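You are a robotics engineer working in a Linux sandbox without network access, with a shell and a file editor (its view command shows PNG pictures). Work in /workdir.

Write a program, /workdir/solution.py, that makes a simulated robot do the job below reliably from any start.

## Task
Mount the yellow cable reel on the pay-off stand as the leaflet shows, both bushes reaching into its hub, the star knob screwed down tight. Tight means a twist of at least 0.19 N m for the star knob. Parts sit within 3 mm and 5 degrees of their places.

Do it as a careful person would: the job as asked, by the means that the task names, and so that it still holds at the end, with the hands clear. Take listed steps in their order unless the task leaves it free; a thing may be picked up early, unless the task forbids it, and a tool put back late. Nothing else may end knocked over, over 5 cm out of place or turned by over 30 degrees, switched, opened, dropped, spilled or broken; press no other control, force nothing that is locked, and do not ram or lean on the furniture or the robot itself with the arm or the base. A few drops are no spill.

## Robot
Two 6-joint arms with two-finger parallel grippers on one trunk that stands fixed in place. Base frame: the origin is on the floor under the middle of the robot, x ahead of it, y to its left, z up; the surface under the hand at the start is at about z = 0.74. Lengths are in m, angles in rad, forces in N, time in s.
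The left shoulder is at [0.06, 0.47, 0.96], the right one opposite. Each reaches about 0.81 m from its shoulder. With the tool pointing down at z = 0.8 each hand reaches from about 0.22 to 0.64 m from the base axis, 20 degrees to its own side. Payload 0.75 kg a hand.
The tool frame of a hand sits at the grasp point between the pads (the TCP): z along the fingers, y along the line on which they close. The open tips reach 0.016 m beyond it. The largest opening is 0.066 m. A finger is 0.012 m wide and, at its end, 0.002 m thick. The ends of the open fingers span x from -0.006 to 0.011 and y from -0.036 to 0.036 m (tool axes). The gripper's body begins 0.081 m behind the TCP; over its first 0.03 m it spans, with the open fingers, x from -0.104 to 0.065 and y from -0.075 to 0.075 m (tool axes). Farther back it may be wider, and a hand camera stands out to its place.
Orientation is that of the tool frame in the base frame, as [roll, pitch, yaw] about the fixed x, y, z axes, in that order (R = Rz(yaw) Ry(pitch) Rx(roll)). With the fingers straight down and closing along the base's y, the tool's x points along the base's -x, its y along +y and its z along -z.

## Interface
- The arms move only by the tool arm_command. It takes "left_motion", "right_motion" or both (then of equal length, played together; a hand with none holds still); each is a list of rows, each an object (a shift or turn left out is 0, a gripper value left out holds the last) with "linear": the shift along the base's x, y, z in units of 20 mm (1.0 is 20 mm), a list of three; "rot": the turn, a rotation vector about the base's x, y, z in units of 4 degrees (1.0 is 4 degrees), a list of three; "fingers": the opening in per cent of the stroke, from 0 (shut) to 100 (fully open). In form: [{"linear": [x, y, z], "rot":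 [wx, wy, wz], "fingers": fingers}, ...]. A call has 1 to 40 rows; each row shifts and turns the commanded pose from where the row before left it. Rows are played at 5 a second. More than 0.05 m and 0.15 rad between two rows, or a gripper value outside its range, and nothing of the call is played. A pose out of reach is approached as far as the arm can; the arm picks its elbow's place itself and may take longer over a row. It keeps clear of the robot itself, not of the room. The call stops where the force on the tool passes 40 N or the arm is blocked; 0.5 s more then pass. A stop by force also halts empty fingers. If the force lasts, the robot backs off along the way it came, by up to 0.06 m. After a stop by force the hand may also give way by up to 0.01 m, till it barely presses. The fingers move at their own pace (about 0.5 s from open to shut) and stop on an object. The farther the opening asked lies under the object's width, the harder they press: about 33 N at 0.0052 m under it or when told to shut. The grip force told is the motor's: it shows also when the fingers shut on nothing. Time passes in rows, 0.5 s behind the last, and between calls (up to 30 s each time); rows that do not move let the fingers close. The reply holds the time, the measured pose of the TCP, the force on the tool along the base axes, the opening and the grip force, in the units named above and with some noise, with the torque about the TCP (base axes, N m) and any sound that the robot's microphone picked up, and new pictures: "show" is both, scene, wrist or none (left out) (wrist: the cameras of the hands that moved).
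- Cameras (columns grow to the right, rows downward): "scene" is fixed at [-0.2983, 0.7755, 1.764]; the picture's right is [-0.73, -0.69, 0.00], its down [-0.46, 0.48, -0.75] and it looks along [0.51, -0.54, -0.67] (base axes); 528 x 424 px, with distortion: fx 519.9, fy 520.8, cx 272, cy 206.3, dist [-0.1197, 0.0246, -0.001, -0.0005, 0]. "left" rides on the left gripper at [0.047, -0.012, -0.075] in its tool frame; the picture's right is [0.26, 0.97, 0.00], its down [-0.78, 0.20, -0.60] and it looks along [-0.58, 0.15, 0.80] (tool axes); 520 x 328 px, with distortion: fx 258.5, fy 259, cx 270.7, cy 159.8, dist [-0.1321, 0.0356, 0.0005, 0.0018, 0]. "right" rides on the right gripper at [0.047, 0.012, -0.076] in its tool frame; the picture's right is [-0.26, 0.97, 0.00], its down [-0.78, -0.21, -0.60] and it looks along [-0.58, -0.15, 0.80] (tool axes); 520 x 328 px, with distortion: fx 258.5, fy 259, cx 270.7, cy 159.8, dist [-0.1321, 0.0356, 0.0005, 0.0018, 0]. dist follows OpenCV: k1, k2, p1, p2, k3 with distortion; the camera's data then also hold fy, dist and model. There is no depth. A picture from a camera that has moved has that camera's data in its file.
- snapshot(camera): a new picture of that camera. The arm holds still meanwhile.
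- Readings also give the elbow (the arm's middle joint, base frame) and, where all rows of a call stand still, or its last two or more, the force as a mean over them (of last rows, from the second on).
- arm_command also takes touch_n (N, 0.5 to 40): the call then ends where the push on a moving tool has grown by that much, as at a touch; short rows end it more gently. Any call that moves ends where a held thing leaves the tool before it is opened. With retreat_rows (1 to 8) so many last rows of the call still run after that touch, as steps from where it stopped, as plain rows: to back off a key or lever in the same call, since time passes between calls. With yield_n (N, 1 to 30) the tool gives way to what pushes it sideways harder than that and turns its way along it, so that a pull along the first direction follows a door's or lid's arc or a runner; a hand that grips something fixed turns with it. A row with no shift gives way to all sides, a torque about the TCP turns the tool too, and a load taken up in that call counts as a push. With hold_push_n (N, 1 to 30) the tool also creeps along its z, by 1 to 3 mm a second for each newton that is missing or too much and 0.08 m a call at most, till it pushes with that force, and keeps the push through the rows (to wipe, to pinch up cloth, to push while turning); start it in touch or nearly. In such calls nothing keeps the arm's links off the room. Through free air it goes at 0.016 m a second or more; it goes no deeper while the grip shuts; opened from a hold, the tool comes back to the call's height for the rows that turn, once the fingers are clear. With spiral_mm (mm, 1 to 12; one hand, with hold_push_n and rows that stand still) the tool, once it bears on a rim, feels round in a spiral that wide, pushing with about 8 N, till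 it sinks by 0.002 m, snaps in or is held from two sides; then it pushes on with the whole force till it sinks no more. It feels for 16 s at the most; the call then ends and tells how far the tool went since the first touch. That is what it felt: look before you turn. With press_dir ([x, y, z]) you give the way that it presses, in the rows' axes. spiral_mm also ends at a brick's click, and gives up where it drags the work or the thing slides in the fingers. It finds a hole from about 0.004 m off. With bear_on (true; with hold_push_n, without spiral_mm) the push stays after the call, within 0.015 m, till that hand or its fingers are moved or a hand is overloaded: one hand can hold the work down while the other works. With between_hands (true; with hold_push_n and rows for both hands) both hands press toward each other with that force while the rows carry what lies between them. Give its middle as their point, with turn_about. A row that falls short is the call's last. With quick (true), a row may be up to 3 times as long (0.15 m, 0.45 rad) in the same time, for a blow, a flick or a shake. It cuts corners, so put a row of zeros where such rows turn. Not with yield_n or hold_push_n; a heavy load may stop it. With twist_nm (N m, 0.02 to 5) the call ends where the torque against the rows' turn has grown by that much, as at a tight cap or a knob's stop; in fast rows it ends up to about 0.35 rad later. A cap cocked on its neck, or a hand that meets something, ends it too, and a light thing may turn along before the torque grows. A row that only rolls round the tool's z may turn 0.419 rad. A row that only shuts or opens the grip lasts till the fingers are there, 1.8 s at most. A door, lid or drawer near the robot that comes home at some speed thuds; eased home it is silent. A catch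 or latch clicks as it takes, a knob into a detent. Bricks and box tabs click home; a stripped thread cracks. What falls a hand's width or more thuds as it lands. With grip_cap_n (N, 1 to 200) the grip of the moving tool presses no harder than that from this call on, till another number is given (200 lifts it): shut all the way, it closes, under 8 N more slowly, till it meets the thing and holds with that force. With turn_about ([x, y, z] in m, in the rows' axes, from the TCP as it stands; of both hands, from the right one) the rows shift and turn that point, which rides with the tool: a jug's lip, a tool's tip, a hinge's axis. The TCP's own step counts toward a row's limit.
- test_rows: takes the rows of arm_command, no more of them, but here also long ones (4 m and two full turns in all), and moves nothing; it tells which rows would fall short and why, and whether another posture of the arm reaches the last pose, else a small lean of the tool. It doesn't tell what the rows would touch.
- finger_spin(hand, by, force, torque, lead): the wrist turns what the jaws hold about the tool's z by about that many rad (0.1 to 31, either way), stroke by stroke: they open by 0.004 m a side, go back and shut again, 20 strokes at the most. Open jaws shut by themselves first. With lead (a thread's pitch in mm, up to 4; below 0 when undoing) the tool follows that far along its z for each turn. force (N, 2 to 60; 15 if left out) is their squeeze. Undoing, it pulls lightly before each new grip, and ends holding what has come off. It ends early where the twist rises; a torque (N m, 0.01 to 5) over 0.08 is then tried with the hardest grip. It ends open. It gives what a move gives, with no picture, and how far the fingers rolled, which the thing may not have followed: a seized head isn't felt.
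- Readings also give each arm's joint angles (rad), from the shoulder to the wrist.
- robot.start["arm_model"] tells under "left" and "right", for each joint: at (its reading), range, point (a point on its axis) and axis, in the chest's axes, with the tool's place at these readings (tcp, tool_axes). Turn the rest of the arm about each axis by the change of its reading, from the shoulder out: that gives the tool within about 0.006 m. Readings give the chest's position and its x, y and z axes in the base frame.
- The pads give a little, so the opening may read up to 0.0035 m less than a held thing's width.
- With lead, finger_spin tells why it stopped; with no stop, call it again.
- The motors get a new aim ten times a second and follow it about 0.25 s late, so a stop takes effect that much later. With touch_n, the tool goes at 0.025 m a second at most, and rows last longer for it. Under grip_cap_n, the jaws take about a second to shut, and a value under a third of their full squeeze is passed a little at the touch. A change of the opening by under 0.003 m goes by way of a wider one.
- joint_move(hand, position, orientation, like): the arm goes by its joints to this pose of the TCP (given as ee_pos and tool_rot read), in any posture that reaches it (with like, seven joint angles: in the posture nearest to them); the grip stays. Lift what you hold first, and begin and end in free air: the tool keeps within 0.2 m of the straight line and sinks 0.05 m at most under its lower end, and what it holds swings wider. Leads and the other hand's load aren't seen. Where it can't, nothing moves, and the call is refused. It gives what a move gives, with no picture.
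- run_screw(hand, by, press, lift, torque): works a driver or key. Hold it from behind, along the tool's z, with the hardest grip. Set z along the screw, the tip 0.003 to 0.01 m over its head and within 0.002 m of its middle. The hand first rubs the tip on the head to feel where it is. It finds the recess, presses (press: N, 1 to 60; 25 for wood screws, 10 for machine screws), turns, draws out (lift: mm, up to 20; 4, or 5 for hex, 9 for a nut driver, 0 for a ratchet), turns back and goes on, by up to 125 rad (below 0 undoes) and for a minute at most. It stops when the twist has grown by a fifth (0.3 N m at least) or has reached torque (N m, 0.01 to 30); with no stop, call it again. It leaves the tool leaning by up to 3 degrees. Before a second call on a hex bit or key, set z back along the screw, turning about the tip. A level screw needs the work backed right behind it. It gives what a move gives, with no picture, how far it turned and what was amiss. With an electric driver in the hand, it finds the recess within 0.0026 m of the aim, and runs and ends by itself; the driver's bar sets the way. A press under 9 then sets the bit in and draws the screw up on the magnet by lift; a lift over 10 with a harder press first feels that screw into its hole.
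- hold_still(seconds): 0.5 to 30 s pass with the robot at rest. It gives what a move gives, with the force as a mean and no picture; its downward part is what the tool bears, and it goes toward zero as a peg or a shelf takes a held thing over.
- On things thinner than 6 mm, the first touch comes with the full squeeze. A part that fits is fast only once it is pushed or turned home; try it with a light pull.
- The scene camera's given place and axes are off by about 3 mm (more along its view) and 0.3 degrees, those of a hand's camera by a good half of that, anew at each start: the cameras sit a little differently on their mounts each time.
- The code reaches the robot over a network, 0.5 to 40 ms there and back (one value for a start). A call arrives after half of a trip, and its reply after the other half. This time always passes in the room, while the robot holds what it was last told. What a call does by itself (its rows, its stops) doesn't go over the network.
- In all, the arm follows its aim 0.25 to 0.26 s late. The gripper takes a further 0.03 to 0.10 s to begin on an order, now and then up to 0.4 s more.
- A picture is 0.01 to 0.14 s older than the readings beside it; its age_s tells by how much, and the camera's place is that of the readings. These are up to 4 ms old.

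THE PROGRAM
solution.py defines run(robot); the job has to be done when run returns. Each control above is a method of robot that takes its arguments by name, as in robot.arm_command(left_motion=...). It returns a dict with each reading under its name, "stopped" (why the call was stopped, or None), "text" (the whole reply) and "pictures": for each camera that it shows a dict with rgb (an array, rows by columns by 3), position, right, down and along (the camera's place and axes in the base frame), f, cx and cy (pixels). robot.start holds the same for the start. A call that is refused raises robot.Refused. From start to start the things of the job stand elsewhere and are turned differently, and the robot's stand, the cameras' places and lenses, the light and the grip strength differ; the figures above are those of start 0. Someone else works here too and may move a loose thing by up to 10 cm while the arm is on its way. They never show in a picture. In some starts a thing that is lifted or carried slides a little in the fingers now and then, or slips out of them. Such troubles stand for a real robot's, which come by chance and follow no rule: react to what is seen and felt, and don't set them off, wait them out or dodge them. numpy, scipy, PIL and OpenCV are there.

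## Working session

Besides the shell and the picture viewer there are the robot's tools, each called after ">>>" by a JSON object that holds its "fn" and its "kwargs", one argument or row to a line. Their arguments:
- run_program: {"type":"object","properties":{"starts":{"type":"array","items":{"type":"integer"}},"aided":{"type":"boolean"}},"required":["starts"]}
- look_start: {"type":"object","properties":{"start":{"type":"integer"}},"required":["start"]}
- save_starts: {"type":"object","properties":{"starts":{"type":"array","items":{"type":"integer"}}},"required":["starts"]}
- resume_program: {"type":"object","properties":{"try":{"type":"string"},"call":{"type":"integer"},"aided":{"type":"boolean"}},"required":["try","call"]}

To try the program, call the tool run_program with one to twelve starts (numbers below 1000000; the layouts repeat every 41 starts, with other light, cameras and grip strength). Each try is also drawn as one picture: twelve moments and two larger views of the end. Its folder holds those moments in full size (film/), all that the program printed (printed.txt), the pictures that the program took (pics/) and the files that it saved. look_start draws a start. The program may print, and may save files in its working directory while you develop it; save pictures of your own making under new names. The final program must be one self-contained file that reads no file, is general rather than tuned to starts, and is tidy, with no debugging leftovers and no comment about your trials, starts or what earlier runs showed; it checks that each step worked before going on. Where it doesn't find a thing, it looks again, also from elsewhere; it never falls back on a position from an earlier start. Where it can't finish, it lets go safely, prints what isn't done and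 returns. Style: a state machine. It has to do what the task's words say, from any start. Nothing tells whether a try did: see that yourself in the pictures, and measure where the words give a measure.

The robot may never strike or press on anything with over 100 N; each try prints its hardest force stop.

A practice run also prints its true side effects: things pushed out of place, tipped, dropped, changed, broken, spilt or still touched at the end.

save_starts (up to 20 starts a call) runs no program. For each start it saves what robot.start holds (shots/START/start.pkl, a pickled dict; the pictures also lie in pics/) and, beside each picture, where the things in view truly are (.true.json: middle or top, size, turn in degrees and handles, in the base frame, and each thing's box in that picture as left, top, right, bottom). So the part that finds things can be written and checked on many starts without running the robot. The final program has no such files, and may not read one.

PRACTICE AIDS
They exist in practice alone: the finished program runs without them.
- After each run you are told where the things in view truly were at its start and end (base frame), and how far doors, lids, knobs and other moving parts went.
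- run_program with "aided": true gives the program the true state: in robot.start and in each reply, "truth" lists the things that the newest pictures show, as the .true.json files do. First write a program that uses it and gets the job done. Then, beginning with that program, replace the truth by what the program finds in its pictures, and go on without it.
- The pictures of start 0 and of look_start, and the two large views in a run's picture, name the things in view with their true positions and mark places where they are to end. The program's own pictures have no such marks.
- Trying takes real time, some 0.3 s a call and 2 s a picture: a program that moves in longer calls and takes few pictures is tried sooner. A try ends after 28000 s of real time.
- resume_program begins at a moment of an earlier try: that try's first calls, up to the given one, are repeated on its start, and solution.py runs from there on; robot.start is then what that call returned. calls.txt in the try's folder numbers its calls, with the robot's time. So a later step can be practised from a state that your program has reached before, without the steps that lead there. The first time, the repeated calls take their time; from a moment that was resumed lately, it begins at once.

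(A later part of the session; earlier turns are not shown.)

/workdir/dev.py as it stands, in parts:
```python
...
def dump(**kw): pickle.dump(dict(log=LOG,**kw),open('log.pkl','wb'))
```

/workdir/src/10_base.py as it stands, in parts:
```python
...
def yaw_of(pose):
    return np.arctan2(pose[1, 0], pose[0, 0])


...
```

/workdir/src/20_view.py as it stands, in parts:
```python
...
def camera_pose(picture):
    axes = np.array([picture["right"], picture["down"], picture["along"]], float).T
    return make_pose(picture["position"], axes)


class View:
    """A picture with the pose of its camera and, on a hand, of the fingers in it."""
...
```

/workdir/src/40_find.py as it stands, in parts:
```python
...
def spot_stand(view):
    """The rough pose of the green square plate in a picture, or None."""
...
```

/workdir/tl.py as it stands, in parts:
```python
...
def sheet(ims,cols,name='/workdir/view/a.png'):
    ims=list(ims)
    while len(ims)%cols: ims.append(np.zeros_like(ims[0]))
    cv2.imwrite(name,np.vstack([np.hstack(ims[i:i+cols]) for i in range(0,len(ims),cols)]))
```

```bash
cd /workdir && cat src/50_arm.py dev.py exp.py tl.py
```

```text
# ---------------------------------------------------------------- arms

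class Trouble(Exception):
    """A step did not come out as planned."""


class Chain:
    """The six joints of an arm, from the model that the robot gives."""

    def __init__(self, model, chest):
        self.used = [i for i, axis in enumerate(model["axis"]) if np.linalg.norm(axis) > 0.5]
        axes = np.array(model["axis"])[self.used] @ chest[:3, :3].T
        self.axes = axes / np.linalg.norm(axes, axis=1)[:, None]
        self.points = apply(chest, np.array(model["point"])[self.used])
        self.at = np.array(model["at"])[self.used]
        self.home = chest @ make_pose(model["tcp"], np.array(model["tool_axes"]).T)
        self.low, self.high = np.array(model["range"])[self.used].T
        self.shoulder = self.points[1]

    def forward(self, joints):
        """The tool's pose and the Jacobian (turn, then shift) at these joint angles."""
        turn, shift = np.eye(3), np.zeros(3)
        axes, points = np.empty((6, 3)), np.empty((6, 3))
        for i, change in enumerate(joints - self.at):
            axes[i], points[i] = turn @ self.axes[i], turn @ self.points[i] + shift
            turn = turn @ rotation(self.axes[i] * change)
            shift = points[i] - turn @ self.points[i]
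        pose = np.eye(4)
        pose[:3, :3], pose[:3, 3] = turn @ self.home[:3, :3], turn @ self.home[:3, 3] + shift
        return pose, np.vstack([axes.T, np.cross(axes, pose[:3, 3] - points).T])

    def solve(self, goal, joints):
        """Joint angles near the given ones that reach the goal, or None."""
        for _ in range(30):
            pose, jacobian = self.forward(joints)
            miss = step_between(pose, goal)
            if np.abs(miss).max() < 1e-6:
                return joints
            step = np.linalg.solve(jacobian.T @ jacobian + 1e-7 * np.eye(6), jacobian.T @ miss)
            joints = joints + step * min(1.0, 0.4 / np.abs(step).max())
            joints[2] = max(joints[2], ELBOW_STRAIGHT + 0.01)
        return None


ELBOW_STRAIGHT = 0.197
# Friction holds each joint back from its command by about this much.
DEAD_BAND = np.array([0.12, 0.70, 0.52, 0.28, 0.30, 0.20]) * DEG
# How far off the readings may be: joints, camera turn and shift, foot of the arm.
ERROR_SPREAD = np.r_[np.array([2, 1, 1, 3, 3, 2]) * DEG, [0.3 * DEG] * 3, [0.7 * MM] * 3, [3 * MM] * 3]
FULL_OPENING = 66 * MM


class Arm:
    """One arm. All poses are true ones: the readings corrected by the estimated errors."""

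    def __init__(self, robot, side):
        self.robot, self.side = robot, side
        start = robot.start
        chest = make_pose(start["chest position"], np.array(start["chest axes"]).T)
        self.chain = Chain(start["arm_model"][side], chest)
        self.errors = np.zeros(len(ERROR_SPREAD))
        self.lag = np.zeros(6)
        self.take(start)
        self.told_mount = inverse(self.chain.forward(self.joints)[0]) @ camera_pose(start["pictures"][side])
        self.mount_information = np.eye(3) / (2 * MM) ** 2
        self.mount_shift = np.zeros(3)

    def take(self, reply):
        """Store a reply's readings; the joints are refined from the finer tool pose."""
        roll, pitch, yaw = reply[self.side + "_tool_rot"]
        axes = rotation(UP * yaw) @ rotation([0, pitch, 0]) @ rotation([roll, 0, 0])
        told = np.array(reply[self.side + "_joint angles"])[self.chain.used]
        self.joints = self.refined(told, make_pose(reply[self.side + "_ee_pos"], axes))
        self.opening = reply[self.side + "_gripper_width"]
        self.force = np.array(reply[self.side + "_ft_force"])
        self.torque = np.array(reply[self.side + "_torque"])
        self.stopped = reply["stopped"]

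    def refined(self, joints, told_pose):
        pose, jacobian = self.chain.forward(joints)
        weight = np.array([0.3, 0.3, 0.3, 1, 1, 1])
        a, b = jacobian * weight[:, None], step_between(pose, told_pose) * weight
        return joints + np.linalg.solve(a.T @ a + 1e-4 * np.eye(6), a.T @ b)

    def tool_at(self, joints, errors):
        return nudged(self.chain.forward(joints + errors[:6])[0], np.r_[0, 0, 0, errors[12:]])

    def camera_at(self, joints, errors):
        mount = nudged(self.told_mount, errors[6:12] + np.r_[0, 0, 0, self.mount_shift])
        return self.tool_at(joints, errors) @ mount

    @property
    def pose(self):
        return self.tool_at(self.joints, self.errors)

    def joints_for(self, goal, near):
        """The joint readings at which the tool is truly at the goal, or None."""
        joints = self.chain.solve(nudged(goal, np.r_[0, 0, 0, -self.errors[12:]]), near + self.errors[:6])
        return None if joints is None else joints - self.errors[:6]

    def bearing(self, point):
        offset = np.asarray(point)[:2] - self.chain.shoulder[:2]
        return np.arctan2(offset[1], offset[0])

    def reaches(self, goal, bend=20 * DEG):
        """Whether the goal is reached with a bent elbow and the wrist clear of its limits."""
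        wrist = apply(goal, [0, 0, -0.2])
        if not 0.2 < np.linalg.norm(wrist - self.chain.shoulder) < 0.61:
            return False
        waist = self.bearing(wrist) * self.chain.axes[0, 2]
        roll = wrapped(yaw_of(goal) + np.pi - self.bearing(wrist))
        joints = self.joints_for(goal, np.array([waist, 0.4, 1.4, 0, 1.2, -roll * self.chain.axes[0, 2]]))
        return (joints is not None and joints[2] > ELBOW_STRAIGHT + bend and joints[4] > 0.3
                and abs(joints[3]) < 1.4 and np.all(joints > self.chain.low + 0.1)
                and np.all(joints < self.chain.high - 0.1))

    def command(self, rows, **options):
        self.take(self.robot.arm_command(**{self.side + "_motion": rows}, **options))

    def follow(self, path, rest=0, fingers=None, **options):
        """Play tool poses, one a row, leading each joint by its dead band."""
        start = joints = self.joints
        lag, rows, sense = self.lag, [], np.zeros(6)
        aim = self.chain.forward(joints + lag)[0]
        for goal in path:
            ahead = self.joints_for(goal, joints)
            if ahead is None:
                raise Trouble(f"the {self.side} hand cannot reach a pose on its way")
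            moving = np.abs(ahead - joints) > 0.03 * DEG
            sense = np.where(moving, np.sign(ahead - joints), sense)
            lag = np.where(moving, sense * DEAD_BAND, lag)
            joints, before, aim = ahead, aim, self.chain.forward(ahead + lag)[0]
            step = step_between(before, aim)
            rows.append({"linear": (step[3:] / 0.02).tolist(), "rot": (step[:3] / (4 * DEG)).tolist()})
        if fingers is not None:
            rows[0]["fingers"] = 100 * min(fingers / FULL_OPENING, 1.0)
        self.command(rows + [{}] * rest, **options)
        moved = np.abs(self.joints - start) > 0.1 * DEG
        held_back = np.clip(joints + lag - self.joints, -DEAD_BAND, DEAD_BAND)
        self.lag = np.zeros(6) if self.stopped else np.where(moved, sense * DEAD_BAND, held_back)

    def move(self, goal, speed=0.15, rest=0, fingers=None, **options):
        """Go straight to the goal at about this speed (m/s)."""
        while True:
            start = self.pose
            step = step_between(start, goal)
            count = int(np.ceil(max(np.linalg.norm(step[3:]) / (speed / 5),
                                    np.linalg.norm(step[:3]) / min(speed, 0.11), 1)))
            shares = np.arange(1, count + 1)[:36] / count
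            self.follow([nudged(start, step * s) for s in shares], rest, fingers, **options)
            if count <= 36 or self.stopped:
                return

    def settle(self, goal, within=0.7 * MM, slack=1.0 * MM, tries=8):
        """Correct until the tool is this near the goal sideways, and slack in height."""
        for _ in range(tries):
            miss = step_between(self.pose, goal)
            if (np.linalg.norm(miss[3:5]) < within and abs(miss[5]) < slack
                    and np.linalg.norm(miss[:3]) < within / MM * DEG):
                return True
            self.move(goal, 0.05, rest=1)
        return False

    def grip(self, opening, **options):
        self.command([{"fingers": 100 * min(opening / FULL_OPENING, 1.0)}, {}, {}], **options)

    def look(self):
        """A picture from this hand at rest."""
        reply = self.robot.arm_command(**{self.side + "_motion": [{}]}, show="wrist")
        self.take(reply)
        picture = reply["pictures"].get(self.side) or self.robot.snapshot(camera=self.side)["pictures"][self.side]
        return self.view_of(picture)

    def view_of(self, picture):
        if self.opening > FULL_OPENING - 2 * MM:
            self.measure_mount(picture)
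        view = View(picture, self.camera_at(self.joints, self.errors), self.pose, self.opening)
        view.joints = self.joints
        return view

    def measure_mount(self, picture):
        """Find how the camera sits on its mount from the open fingers in its picture."""
        view = View(picture, nudged(self.told_mount, np.r_[0, 0, 0, self.mount_shift]))
        known = np.trace(self.mount_information) > 1e8
        spans = (2.5, 1.5) if known else (16, 10, 6, 3, 1.5)
        fit = align(view, Fingers(self.opening), np.eye(4), [1e-6] * 3 + [3 * MM] * 3, spans)
        if fit.support > 0.6:
            self.mount_information += fit.information[3:, 3:]
            self.mount_shift -= np.linalg.solve(self.mount_information, fit.information[3:, 3:] @ fit.position)


import pickle
np.set_printoptions(linewidth=200,suppress=True)
LOG=[]
def keep(v,tag,**kw):
    LOG.append(dict(tag=tag,rgb=v.rgb.astype(np.uint8),focal=v.focal,centre=v.centre,dist=v.dist,pose=v.pose,tool=v.tool,opening=v.opening,**kw)); return v
def viewpoint(arm,target,dist,yaw=0,lean=0,aim=(-0.45,0,0.89)):
    Q=tool_axes(arm.bearing(target)+yaw*DEG,lean*DEG)
    return make_pose(np.array(target)-Q@np.array(aim)*dist-Q@np.array([0.047,0,-0.075]),Q)
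def park(arm):
    p=[0.30,0.47 if arm.side=='left' else -0.47,1.0]; arm.move(make_pose(p,tool_axes(0)))
def calibrate(robot,S=(0.42,0.05,0.76)):
    arms={h:Arm(robot,h) for h in('left','right')}; cal=Calibration(list(arms.values()))
    for a in arms.values(): a.view_of(robot.start['pictures'][a.side])
    park(arms['right'])
    for a in arms.values():
        for d,y,l in ((.36,0,0),(.3,-30,-5),(.3,30,-5),(.3,0,-20),(.33,0,15)):
            c=S if cal.stand is None else cal.stand[:3,3]+[0,0,.02]
            T=viewpoint(a,c,d,y,l)
            if not a.reaches(T) or T[2,3]<.92: print('skip',a.side,d,y,l,T[:3,3]); continue
            a.move(T); v=a.look(); first=cal.count(a)<1
            g=spot_stand(v) if first else cal.stand
            f=None if g is None else fit_stand(v,g,rough=cal.count(a)<2)
            if f is None: print('fail',g); continue
            e=step_between(g,f.pose); cal.add(a,v,f); keep(v,'stand')
            print(a.side[0],round(f.support,2),round(f.count),np.degrees(e[:3]).round(2),(e[3:]*1e3).round(1),np.degrees(a.errors[:6]).round(1),cal.stand[:2,3].round(4))
        park(a)
    return arms['left'],arms['right'],cal
def truth(robot):
    T={}
    for t in robot.start['truth']:
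        n=t['name'].split()[-1]
        if n=='bush': n='lower' if t['tilt']<90 else 'upper'
        T[n]=np.array(t['centre'])
    return T
def err(a,T): 
    e=step_between(T,a.pose); return 'rot %s pos %s'%(np.degrees(e[:3]).round(2),(e[3:]*1e3).round(1))
def dump(**kw): pickle.dump(dict(log=LOG,**kw),open('log.pkl','wb'))
def run(robot):
    L,R,cal=calibrate(robot); T=truth(robot)
    for n,a in (('disc',R),('lower',R),('upper',R),('knob',R),('spring',L),('reel',L)):
        c=T[n]+[0.006,0.003,0]
        a.move(make_pose([*c[:2]-0.05*heading(a.bearing(c))[:2],0.93],tool_axes(a.bearing(c),10*DEG)))
        for d,y,l in (((.125,0,-15),(.13,0,10),(.15,0,35)) if n!='reel' else ((.2,0,-20),(.2,0,5),(.24,0,25))):
            P=viewpoint(a,c,d,y,l,(-.47,0,.88)); P[2,3]=max(P[2,3],.79)
            if not a.reaches(P) or P[0,3]<0.24: print('skip',n,l); continue
            a.move(P); e=err(a,P); a.move(P,rest=1); print(n,e,'->',err(a,P)); keep(a.look(),n)
        a.move(raised(a.pose,0.93-a.pose[2,3]))
        if n=='knob': park(a)
    c=cal.stand[:3,3]+[0,0,.14]
    for d,y,l in ((.13,0,5),(.14,0,35),(.15,0,55)):
        P=viewpoint(L,c,d,y,l,(-.47,0,.88)); L.move(P); print(L.settle(P),err(L,P)); keep(L.look(),'stud')
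    dump(stand=cal.stand,truth=T)
import pickle,glob,time,sys
exec(''.join(open(f).read() for f in sorted(glob.glob('/workdir/src/[1-5]*.py'))))
np.set_printoptions(linewidth=200,suppress=True)
def mkview(l):
    v=View(dict(rgb=l['rgb'],f=l['focal'][0],fy=l['focal'][1],cx=l['centre'][0],cy=l['centre'][1],dist=l['dist']),l['pose'],l['tool'],l['opening']); return v
def crop(v,c,half,size=400,pts=(),gamma=1.0,label=''):
    u=v.project(np.array(c,float)); s=size/(2*half)
    M=np.array([[-s,0,size/2+s*u[0]],[0,-s,size/2+s*u[1]]])
    im=cv2.warpAffine((255*(v.rgb[:,:,::-1]/255)**gamma).astype(np.uint8),M,(size,size),flags=cv2.INTER_CUBIC)
    for P,col in pts:
        for q in v.project(P)@M[:,:2].T+M[:,2]: cv2.circle(im,(int(q[0]*16),int(q[1]*16)),14,col,-1,cv2.LINE_AA,4)
    cv2.putText(im,label,(3,14),0,0.45,(0,0,255),1)
    return im
def sheet(ims,cols,name='/workdir/view/a.png'):
    ims=list(ims)
    while len(ims)%cols: ims.append(np.zeros_like(ims[0]))
    cv2.imwrite(name,np.vstack([np.hstack(ims[i:i+cols]) for i in range(0,len(ims),cols)]))
```

View /workdir/start0/pics/000_scene.png

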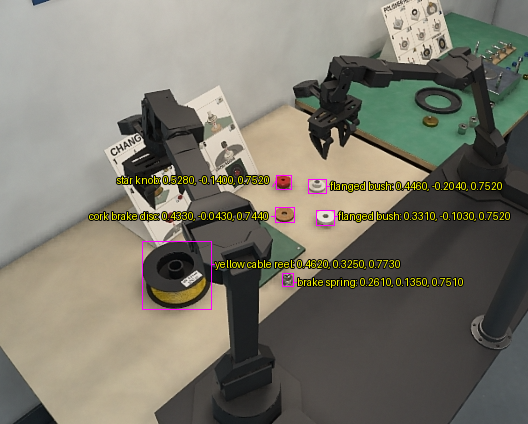

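```bash
cd /workdir && cat > t3.py <<'E'
from tl import *
D=pickle.load(open('runs/008_start0/log.pkl','rb'))
print([l['tag'] for l in D['log']]); print(D['truth'])
ims=[cv2.resize(l['rgb'][::-1,::-1,::-1].copy(),None,fx=.75,fy=.75,interpolation=cv2.INTER_AREA) for l in D['log']]
sheet(ims,5)
E
python t3.py; cat shots/0/pics/*scene*.true.json | head -80; cat runs/008_start0/printed.txt | tail -30
```

```text
['stand', 'stand', 'stand', 'stand', 'stand', 'stand', 'disc', 'lower', 'lower', 'upper', 'upper', 'knob', 'spring', 'spring', 'reel', 'reel', 'reel', 'stud', 'stud', 'stud']
{'disc': array([ 0.433, -0.043,  0.744]), 'lower': array([ 0.446, -0.204,  0.752]), 'reel': array([0.462, 0.325, 0.773]), 'upper': array([ 0.331, -0.103,  0.752]), 'spring': array([0.261, 0.135, 0.751]), 'knob': array([ 0.528, -0.14 ,  0.752])}
{"time_s": 0.0, "things": [{"name": "cork brake disc", "centre": [0.433, -0.043, 0.744], "size": [0.056, 0.056, 0.009], "yaw": 145.0, "tilt": 0, "foot_top_z": [0.74, 0.749], "box": [275, 207, 294, 222]}, {"name": "flanged bush", "centre": [0.446, -0.204, 0.752], "size": [0.052, 0.052, 0.024], "yaw": -19.0, "tilt": 0, "foot_top_z": [0.74, 0.764], "box": [308, 179, 326, 193]}, {"name": "yellow cable reel", "centre": [0.462, 0.325, 0.773], "size": [0.164, 0.164, 0.066], "yaw": -90.0, "tilt": 0, "foot_top_z": [0.74, 0.806], "box": [142, 241, 211, 309]}, {"name": "flanged bush", "centre": [0.331, -0.103, 0.752], "size": [0.052, 0.052, 0.024], "yaw": -106.0, "tilt": 180, "foot_top_z": [0.74, 0.764], "box": [316, 210, 334, 225]}, {"name": "brake spring", "centre": [0.261, 0.135, 0.751], "size": [0.028, 0.027, 0.022], "yaw": -63.0, "tilt": 0, "foot_top_z": [0.74, 0.762], "box": [282, 273, 293, 286]}, {"name": "star knob", "centre": [0.528, -0.14, 0.752], "size":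 [0.049, 0.049, 0.024], "yaw": -21.0, "tilt": 0, "foot_top_z": [0.74, 0.764], "box": [276, 175, 291, 189]}]}l 0.93 154 [-0.14  0.07 -0.2 ] [-1.1  1.  -0.2] [ 0.   0.1  0.2 -4.5 -1.9  0.9] [0.4101 0.1337]
l 0.96 187 [-0.21  0.22 -0.02] [-0.5 -0.6 -0.2] [ 0.   0.1  0.2 -4.6 -1.8  1.4] [0.4104 0.1346]
l 0.96 156 [ 0.15  0.13 -0.02] [ 0.5 -0.4  0.6] [-0.   0.3 -0.2 -4.6 -1.6  1.2] [0.4115 0.1333]
l 0.88 162 [-0.33 -0.25 -0.24] [ 1.5 -1.6 -3.5] [-0.   0.7 -0.  -4.5 -2.3  0.9] [0.4125 0.1313]
skip right 0.36 0 0 [0.35428702 0.03210526 1.0054    ]
skip right 0.3 -30 -5 [0.35081124 0.09625868 0.95893909]
skip right 0.3 30 -5 [0.41198778 0.06036061 0.95893909]
skip right 0.3 0 -20 [0.40387181 0.11660634 0.97051876]
r 0.89 145 [-0.63  1.06 -1.33] [ 6.   7.  -3.9] [ 0.4  0.1 -0.2 -0.6 -1.   0.1] [0.401  0.1192]
skip disc -15
disc rot [ 0.24 -0.48  0.32] pos [-0.1  0.1  1. ] -> rot [ 0.08  0.19 -0.31] pos [-0.1 -0.4 -0.7]
skip disc 35
lower rot [0.32 0.08 0.08] pos [-4.  -4.  -1.9] -> rot [-0.2   0.34 -0.04] pos [ 0.5  0.3 -0.5]
lower rot [0.21 0.17 0.26] pos [-0.4  1.7  1.2] -> rot [-0.28 -0.18 -0.  ] pos [-0.4 -1.1 -0.8]
skip lower 35
upper rot [-0.45 -0.22  0.16] pos [ 1.7 -4.6 -3.5] -> rot [-0.05  0.11 -0.22] pos [-2.1  2.3 -0.5]
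upper rot [-0.32  0.28  0.82] pos [ 0.3 -1.5  1.9] -> rot [ 0.21 -0.27 -0.27] pos [-0.7  0.  -1.1]
skip upper 35
skip knob -15
knob rot [ 0.12 -0.24  0.21] pos [-2.4 -0.8 -1.2] -> rot [-0.05  0.19 -0.13] pos [ 0.6  0.1 -0.7]
skip knob 35
spring rot [ 0.4  -0.04 -0.22] pos [-1.5  3.9 -1.5] -> rot [-0.17  0.34  0.25] pos [-0.1 -1.8 -0.4]
spring rot [-0.18 -0.17  0.48] pos [1.5 1.2 1.4] -> rot [ 0.03  0.27 -0.18] pos [-1.4 -0.6 -0.6]
skip spring 35
reel rot [ 0.25 -0.33  0.08] pos [-0.1 -0.9 -1.3] -> rot [-0.39  0.26  0.03] pos [ 1.6 -1.5  0.4]
reel rot [0.33 0.33 0.05] pos [-0.7  3.6 -3.7] -> rot [-0.43  0.14  0.1 ] pos [-1.8 -1.8  0.8]
reel rot [ 0.57 -0.3  -0.03] pos [1.7 0.9 1.9] -> rot [-0.3   0.36  0.03] pos [-1.9 -1.2 -3. ]
False rot [-0.35 -0.14 -0.19] pos [-0.3 -0.3 -0. ]
True rot [-0.04 -0.19  0.19] pos [-0.1  0.5 -0.3]
True rot [ 0.31  0.09 -0.35] pos [-0.3  0.  -0.3]
```

View /workdir/view/a.png

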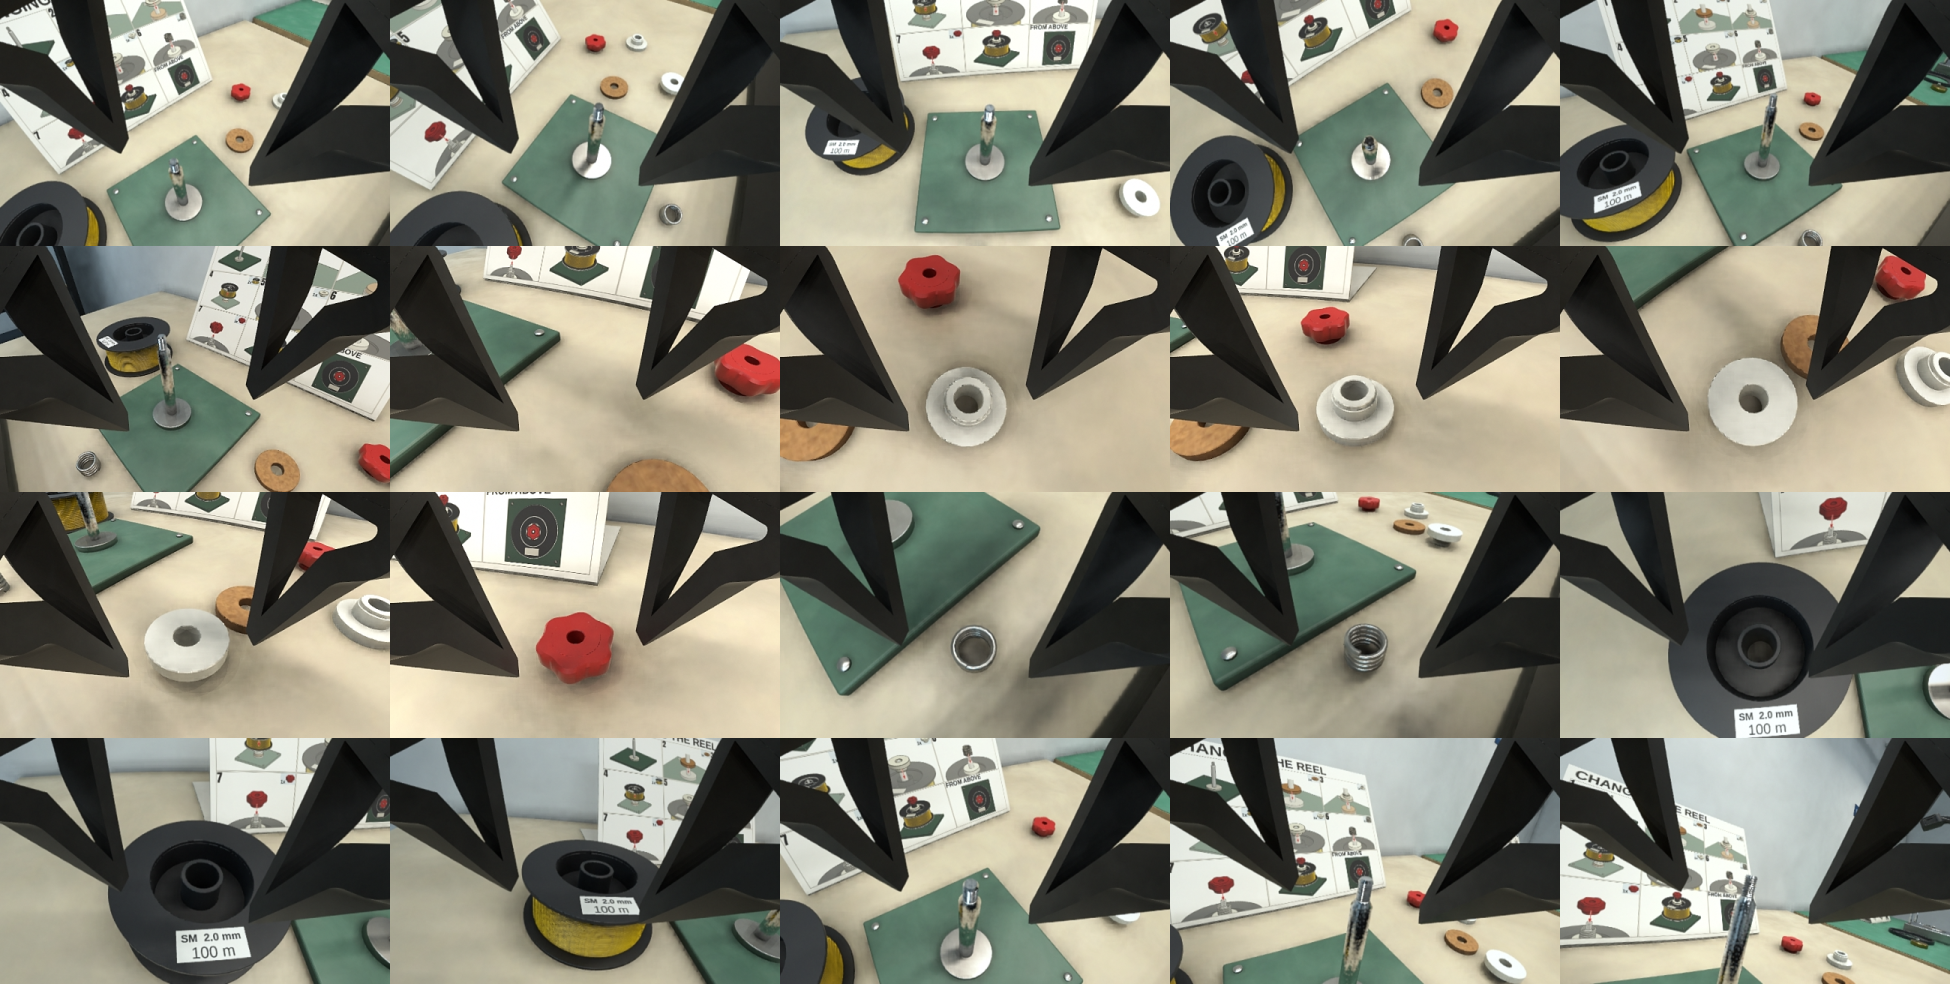

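```bash
cd /workdir && cat dims.py d1.py d2.py geo.py; python geo.py; cat > t4.py <<'E'
from tl import *
D=pickle.load(open('runs/008_start0/log.pkl','rb'))
L=D['log']
ims=[]
for i,(u,h) in ((11,((272,120),70)),(7,((320,280),60)),(8,((312,222),50)),(12,((260,120),45)),(13,((260,120),45)),(17,((252,100),70))):
    im=L[i]['rgb'][:,:,::-1]; s=600/(2*h)
    M=np.array([[-s,0,300+s*u[0]],[0,-s,300+s*u[1]]])
    ims.append(cv2.warpAffine(im,M,(600,600),flags=cv2.INTER_CUBIC))
sheet(ims,3)
E
python t4.py
```

```text
exec(open('tl.py').read())
from scipy.optimize import least_squares
D=pickle.load(open(sys.argv[1]+'/log.pkl','rb')); ims=[]
def fitdims(tag,make,g,c0,half,views=None,spread=[1*DEG]*2+[1e-4]+[.02,.02,.002],gamma=1):
    V=views or [mkview(l) for l in D['log'] if l['tag']==tag]; g=np.array(g,float); P=[upright(c0)]*len(V)
    for it in range(6):
        B=make(g); F=[align(v,B,upright(p[:3,3]*[1,1,0]+[0,0,c0[2]]),spread,(20,12,8,5,3,2,1.5) if it==0 else (4,2,1.5)) for v,p in zip(V,P)]; P=[f.pose for f in F]
        O=[]
        for v,p in zip(V,P):
            X,T,S=B.curves; ok=~B.covers(apply(inverse(p),v.eye),X,-.3*MM)&v.shows(apply(p,X))
            u,n,c=v.edges(apply(p,X),T@p[:3,:3].T,4 if it<2 else 2,S); O.append((u,n,ok*np.clip(c/.025-.5,0,1)))
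        def f(z):
            X=make(z[:len(g)]).curves[0]; d=z[len(g):].reshape(-1,3)*MM
            return np.hstack([((v.project(apply(p,X)+e)-u)*n).sum(1)*w for v,p,(u,n,w),e in zip(V,P,O,d)]+[(z[:len(g)]-g)*.3])
        g=least_squares(f,np.r_[g,np.zeros(3*len(V))],loss='cauchy',f_scale=.5,diff_step=1e-4,x_scale=1).x[:len(g)]
    print(tag,g.round(2),[(round(f.support,2),f.position.round(4),round(tilt_of(f.pose)/DEG,1)) for f in F])
    for v,p in list(zip(V,P))[-2:]: ims.append(crop(v,apply(p,[0,0,B.height*.7]),half,380,[(apply(p,B.outline(apply(inverse(p),v.eye))[0]),(0,255,0))],gamma))
class B2(Body):
    def __init__(s,t,r):
        Body.__init__(s,t,r); s.curves=joined([(*ring(a*MM,z*MM,60),sg) for a,z,sg in r])
exec(open('dims.py').read())
T=D['truth']; z=lambda n:np.r_[T[n][:2],.74]
fitdims('lower',lambda g:B2([(g[0],26,0,g[1]),(g[0],g[2],0,g[3]),(g[0],g[4],0,24)],[(26,g[1],ANY),(26,0,ANY),(g[0],24,ANY),(g[2],g[3],ANY),(g[4],24,ANY),(g[2],g[1],ANY)]),[9,9,15,20,13],z('lower'),70)
fitdims('upper',lambda g:B2([(g[0],26,24-g[1],24),(g[0],15,0,24)],[(26,24-g[1],ANY),(26,24,ANY),(g[0],24,ANY)]),[9,9],z('upper'),70)
fitdims('spring',lambda g:B2([(g[1],g[0],0,g[2])],[(g[0],g[2],ANY),(g[1],g[2],ANY),(g[0],g[3],ANY)]),[14,10.5,20,1],z('spring'),50)
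fitdims('reel',lambda g:B2([(g[0],82,62,66),(g[0],70,0,66),(g[2],g[0],0,g[4]),(g[2],g[1],0,g[3])],[(82,66,ANY),(g[0],66,ANY),(g[1],g[3],ANY),(g[2],g[3],ANY),(g[1],g[4],ANY),(g[0],g[4],ANY)]),[46,19,15.5,66,38],z('reel'),130,gamma=.5)
sheet(ims,4)
exec(open('dims.py').read())
def plane(v,o,a,b,ra,rb,s=8,gamma=1):
    A,B=np.meshgrid(np.arange(ra[0],ra[1],1/s),np.arange(rb[1],rb[0],-1/s))
    im=v.colours(v.project(np.array(o)+A[...,None]*MM*a+B[...,None]*MM*b))[:,:,::-1]; im=(255*(im/255)**gamma).astype(np.uint8).copy()
    for k in range(-200,200,5):
        if ra[0]<=k<ra[1]: cv2.line(im,(int((k-ra[0])*s),0),(int((k-ra[0])*s),12 if k else 999),(255,0,255),1)
        if rb[0]<=k<rb[1]:
            y=int((rb[1]-k)*s); cv2.line(im,(0,y),(999 if k%10==0 else 20,y),(255,128,0),1); cv2.putText(im,str(k),(22,y),0,.4,(255,0,0))
    return im
if __name__=='__main__':
  S=D['stand'][:3,3]
  for l in [l for l in D['log'] if l['tag']=='stud'][1:]:
    v=mkview(l); d=S-v.eye; d[2]=0; d/=np.linalg.norm(d); ims.append(plane(v,S,np.cross(d,UP),UP,(-30,30),(115,175))); print(v.eye-S)
  v=[mkview(l) for l in D['log'] if l['tag']=='knob'][0]; K=np.r_[D['truth']['knob'][:2]+[.004,0],.7625]
  ims.append(plane(v,K,-np.eye(3)[1],np.eye(3)[0],(-30,30),(-30,30))); print(v.eye-K)
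  sheet(ims,3)
import numpy as np, cv2, json, pickle
from scipy.spatial.transform import Rotation as Rot
def camK(p): return np.array([[p['f'],0,p['cx']],[0,p['fy'],p['cy']],[0,0,1.]])
def camR(p):
    M=np.array([p['right'],p['down'],p['along']],float).T
    u,_,v=np.linalg.svd(M); return u@v
def rays(p,uv):
    n=cv2.undistortPointsIter(np.array(uv,float).reshape(-1,1,2),camK(p),np.array(p['dist'],float),None,None,(3,50,1e-9)).reshape(-1,2)
    return np.c_[n,np.ones(len(n))]@camR(p).T
def onz(p,uv,z):
    r=rays(p,uv); o=np.array(p['position']); return o+r*((z-o[2])/r[:,2])[:,None]
def proj(p,X):
    c=(np.array(X,float).reshape(-1,3)-p['position'])@camR(p)
    return cv2.projectPoints(c,np.zeros(3),np.zeros(3),camK(p),np.array(p['dist'],float))[0].reshape(-1,2)
```

View /workdir/view/a.png

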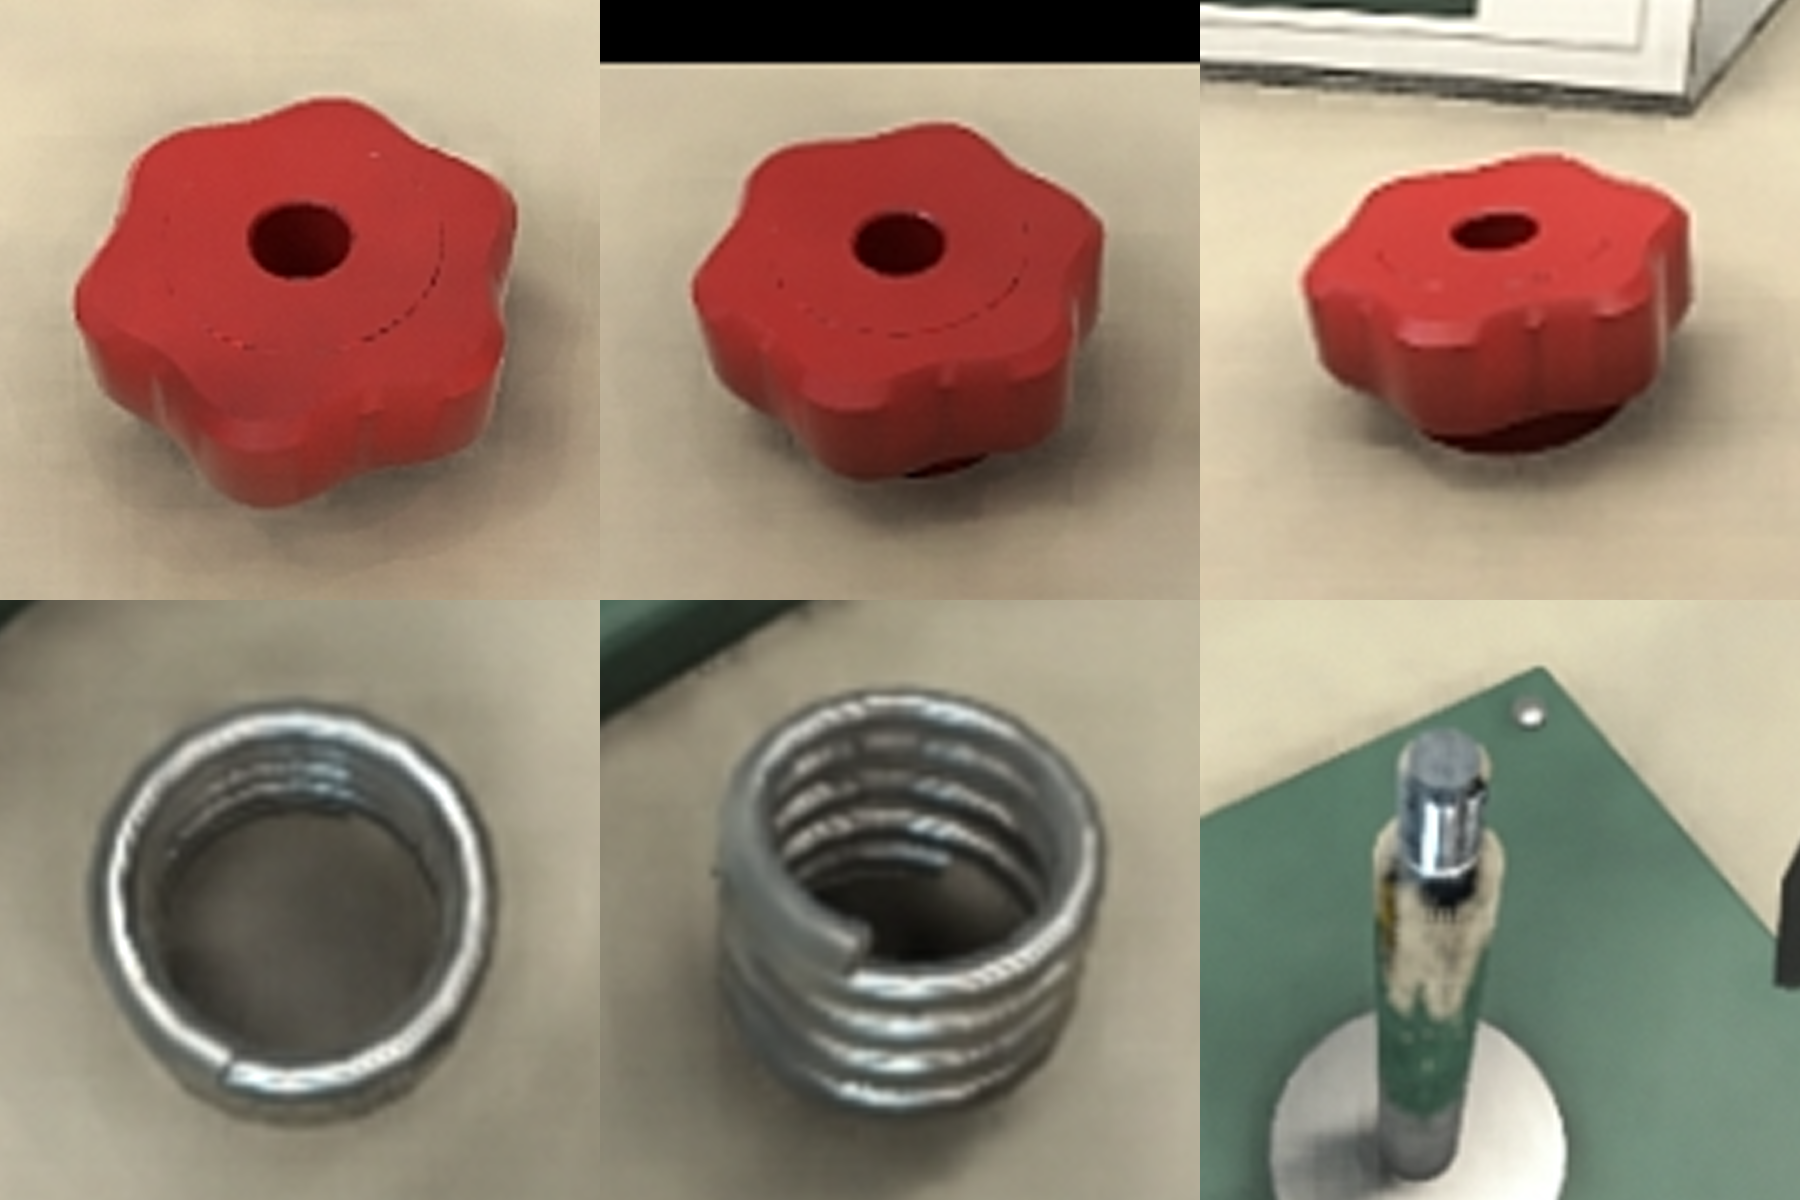

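```bash
cd /workdir && cat > lay.py <<'E'
from tl import *
import json
LAY={}
for s in range(20):
    st=pickle.load(open(f'shots/{s}/start.pkl','rb')); T={}
    for f in glob.glob(f'shots/{s}/pics/*.true.json'):
        for t in json.load(open(f))['things']:
            n=t['name'].split()[-1]
            if n=='bush': n='lower' if t['tilt']<90 else 'upper'
            T[n]=np.array(t['centre'])
    S=None
    for c in ('scene','left','right'):
        p=st['pictures'][c]; v=View(p,camera_pose(p)); g=spot_stand(v)
        if g is not None: S=g[:3,3]; T['yaw']=yaw_of(g); T['by']=c; break
    T['stand']=S; LAY[s]=T
    d=lambda p:'(%.2f,%5.2f|%2.0f %2.0f)'%(p[0],p[1],100*np.hypot(p[0]-.06,p[1]-.47),100*np.hypot(p[0]-.06,p[1]+.47)) if p is not None else ' '*18
    print('%2d'%s,' '.join(n[:2]+d(T.get(n)) for n in('stand','disc','lower','reel','upper','spring','knob')),T.get('by'))
pickle.dump(LAY,open('lay.pkl','wb'))
E
python lay.py
```

```text
 0 st(0.39, 0.10|50 66) di(0.43,-0.04|63 57) lo(0.45,-0.20|78 47) re(0.46, 0.33|43 89) up(0.33,-0.10|63 46) sp(0.26, 0.14|39 64) kn(0.53,-0.14|77 57) right
 1 st(0.40, 0.08|51 64) di(0.26, 0.04|48 54) lo(0.28,-0.07|59 46) re(0.49, 0.26|48 85) up(0.40,-0.15|71 47) sp(0.47,-0.25|83 46) kn(0.36,-0.07|62 50) scene
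 2 st(0.50,-0.04|67 62) di(0.33,-0.04|58 51) lo(0.34,-0.23|76 37) re(0.55, 0.24|54 87) up(0.56,-0.16|80 59) sp(0.35,-0.12|66 45) kn(0.61,-0.26|91 59) scene
 3 st(0.54,-0.08|73 62) di(0.41,-0.22|77 42) lo(0.46,-0.48|103 40) re(0.53, 0.14|57 77) up(0.54,-0.22|84 54) sp(0.40,-0.37|90 36) kn(0.61,-0.44|106 55) scene
 4 st(0.40, 0.02|56 60) di(0.25,-0.06|56 45) lo(0.49,-0.28|87 48) re(0.38, 0.27|38 81) up(0.36,-0.17|71 43) sp(0.28,-0.24|75 32) kn(0.51,-0.12|74 57) scene
 5 st(0.50, 0.12|56 74) di(0.37,-0.18|72 42) lo(0.35,-0.29|81 34) re(0.42, 0.42|37 97) up(0.37, 0.01|56 57) sp(0.45,-0.13|72 52) kn(0.57,-0.09|75 63) scene
 6 st(0.50, 0.06|60 69) di(0.36,-0.33|86 33) lo(0.63,-0.29|95 59) re(0.46, 0.38|41 94) up(0.36,-0.12|67 46) sp(0.54,-0.24|86 53) kn(0.60,-0.07|77 67) scene
 7 st(0.40, 0.08|52 64) di(0.43,-0.30|86 40) lo(0.24,-0.07|57 44) re(0.34, 0.27|34 79) up(0.33,-0.15|67 42) sp(0.39,-0.08|64 51) kn(0.45,-0.11|70 53) scene
 8 st(0.50, 0.11|56 73) di(0.36, 0.01|54 57) lo(0.46,-0.24|82 46) re(0.47, 0.33|44 89) up(0.42,-0.10|67 51) sp(0.33, 0.12|44 65) kn(0.56,-0.21|85 56) scene
 9 st(0.40, 0.12|49 68) di(0.55,-0.23|85 55) lo(0.43,-0.02|61 58) re(0.30, 0.32|28 83) up(0.33,-0.02|56 53) sp(0.52,-0.09|72 60) kn(0.53, 0.12|58 75) scene
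10 st(0.50, 0.09|59 71) di(0.47,-0.24|82 47) lo(0.34,-0.29|81 33) re(0.48, 0.32|44 89) up(0.54,-0.10|74 61) sp(0.30,-0.16|68 39) kn(0.39,-0.09|65 51) left
11 st(0.43,-0.70|122 43) di(0.33,-0.22|74 37) lo(0.27,-0.05|56 47) re(0.36, 0.25|37 78) up(0.37,-0.11|66 48) sp(0.44,-0.13|71 51) kn(0.27,-0.34|84 24) scene
12 st(0.39, 0.06|52 63) di(0.40,-0.08|64 51) lo(0.48,-0.09|70 57) re(0.40, 0.29|38 83) up(0.30,-0.15|66 40) sp(0.46,-0.15|73 51) kn(0.25,-0.02|52 49) scene
13 st(0.40,-0.03|60 55) di                   lo                   re                   up                   sp                   kn                   scene
14 st(0.39, 0.06|53 62) di                   lo                   re                   up                   sp                   kn                   scene
15 st(0.45,-0.08|68 55) di                   lo                   re                   up                   sp                   kn                   scene
16 st(0.45,-0.07|66 56) di(0.32,-0.09|62 46) lo(0.36,-0.21|74 40) re(0.50, 0.22|51 82) up(0.56,-0.18|82 58) sp(0.42,-0.38|92 37) kn(0.51,-0.28|87 49) scene
17 st(0.44,-0.02|62 59) di(0.28,-0.06|57 47) lo(0.62,-0.34|98 57) re(0.46, 0.23|46 80) up(0.51,-0.28|87 49) sp(0.49,-0.18|78 52) kn(0.29,-0.23|74 33) scene
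18 st(0.50,-0.08|70 58) di(0.42,-0.48|101 36) lo(0.56,-0.21|84 56) re(0.46, 0.17|50 75) up(0.55,-0.33|93 51) sp(0.34,-0.37|89 29) kn(0.35,-0.09|63 48) scene
19 st(0.32,-0.70|120 35) di(0.44,-0.22|78 45) lo(0.32,-0.39|89 27) re(0.36, 0.23|39 76) up(0.28,-0.20|70 35) sp(0.38,-0.13|68 47) kn(0.26,-0.09|59 43) scene
```

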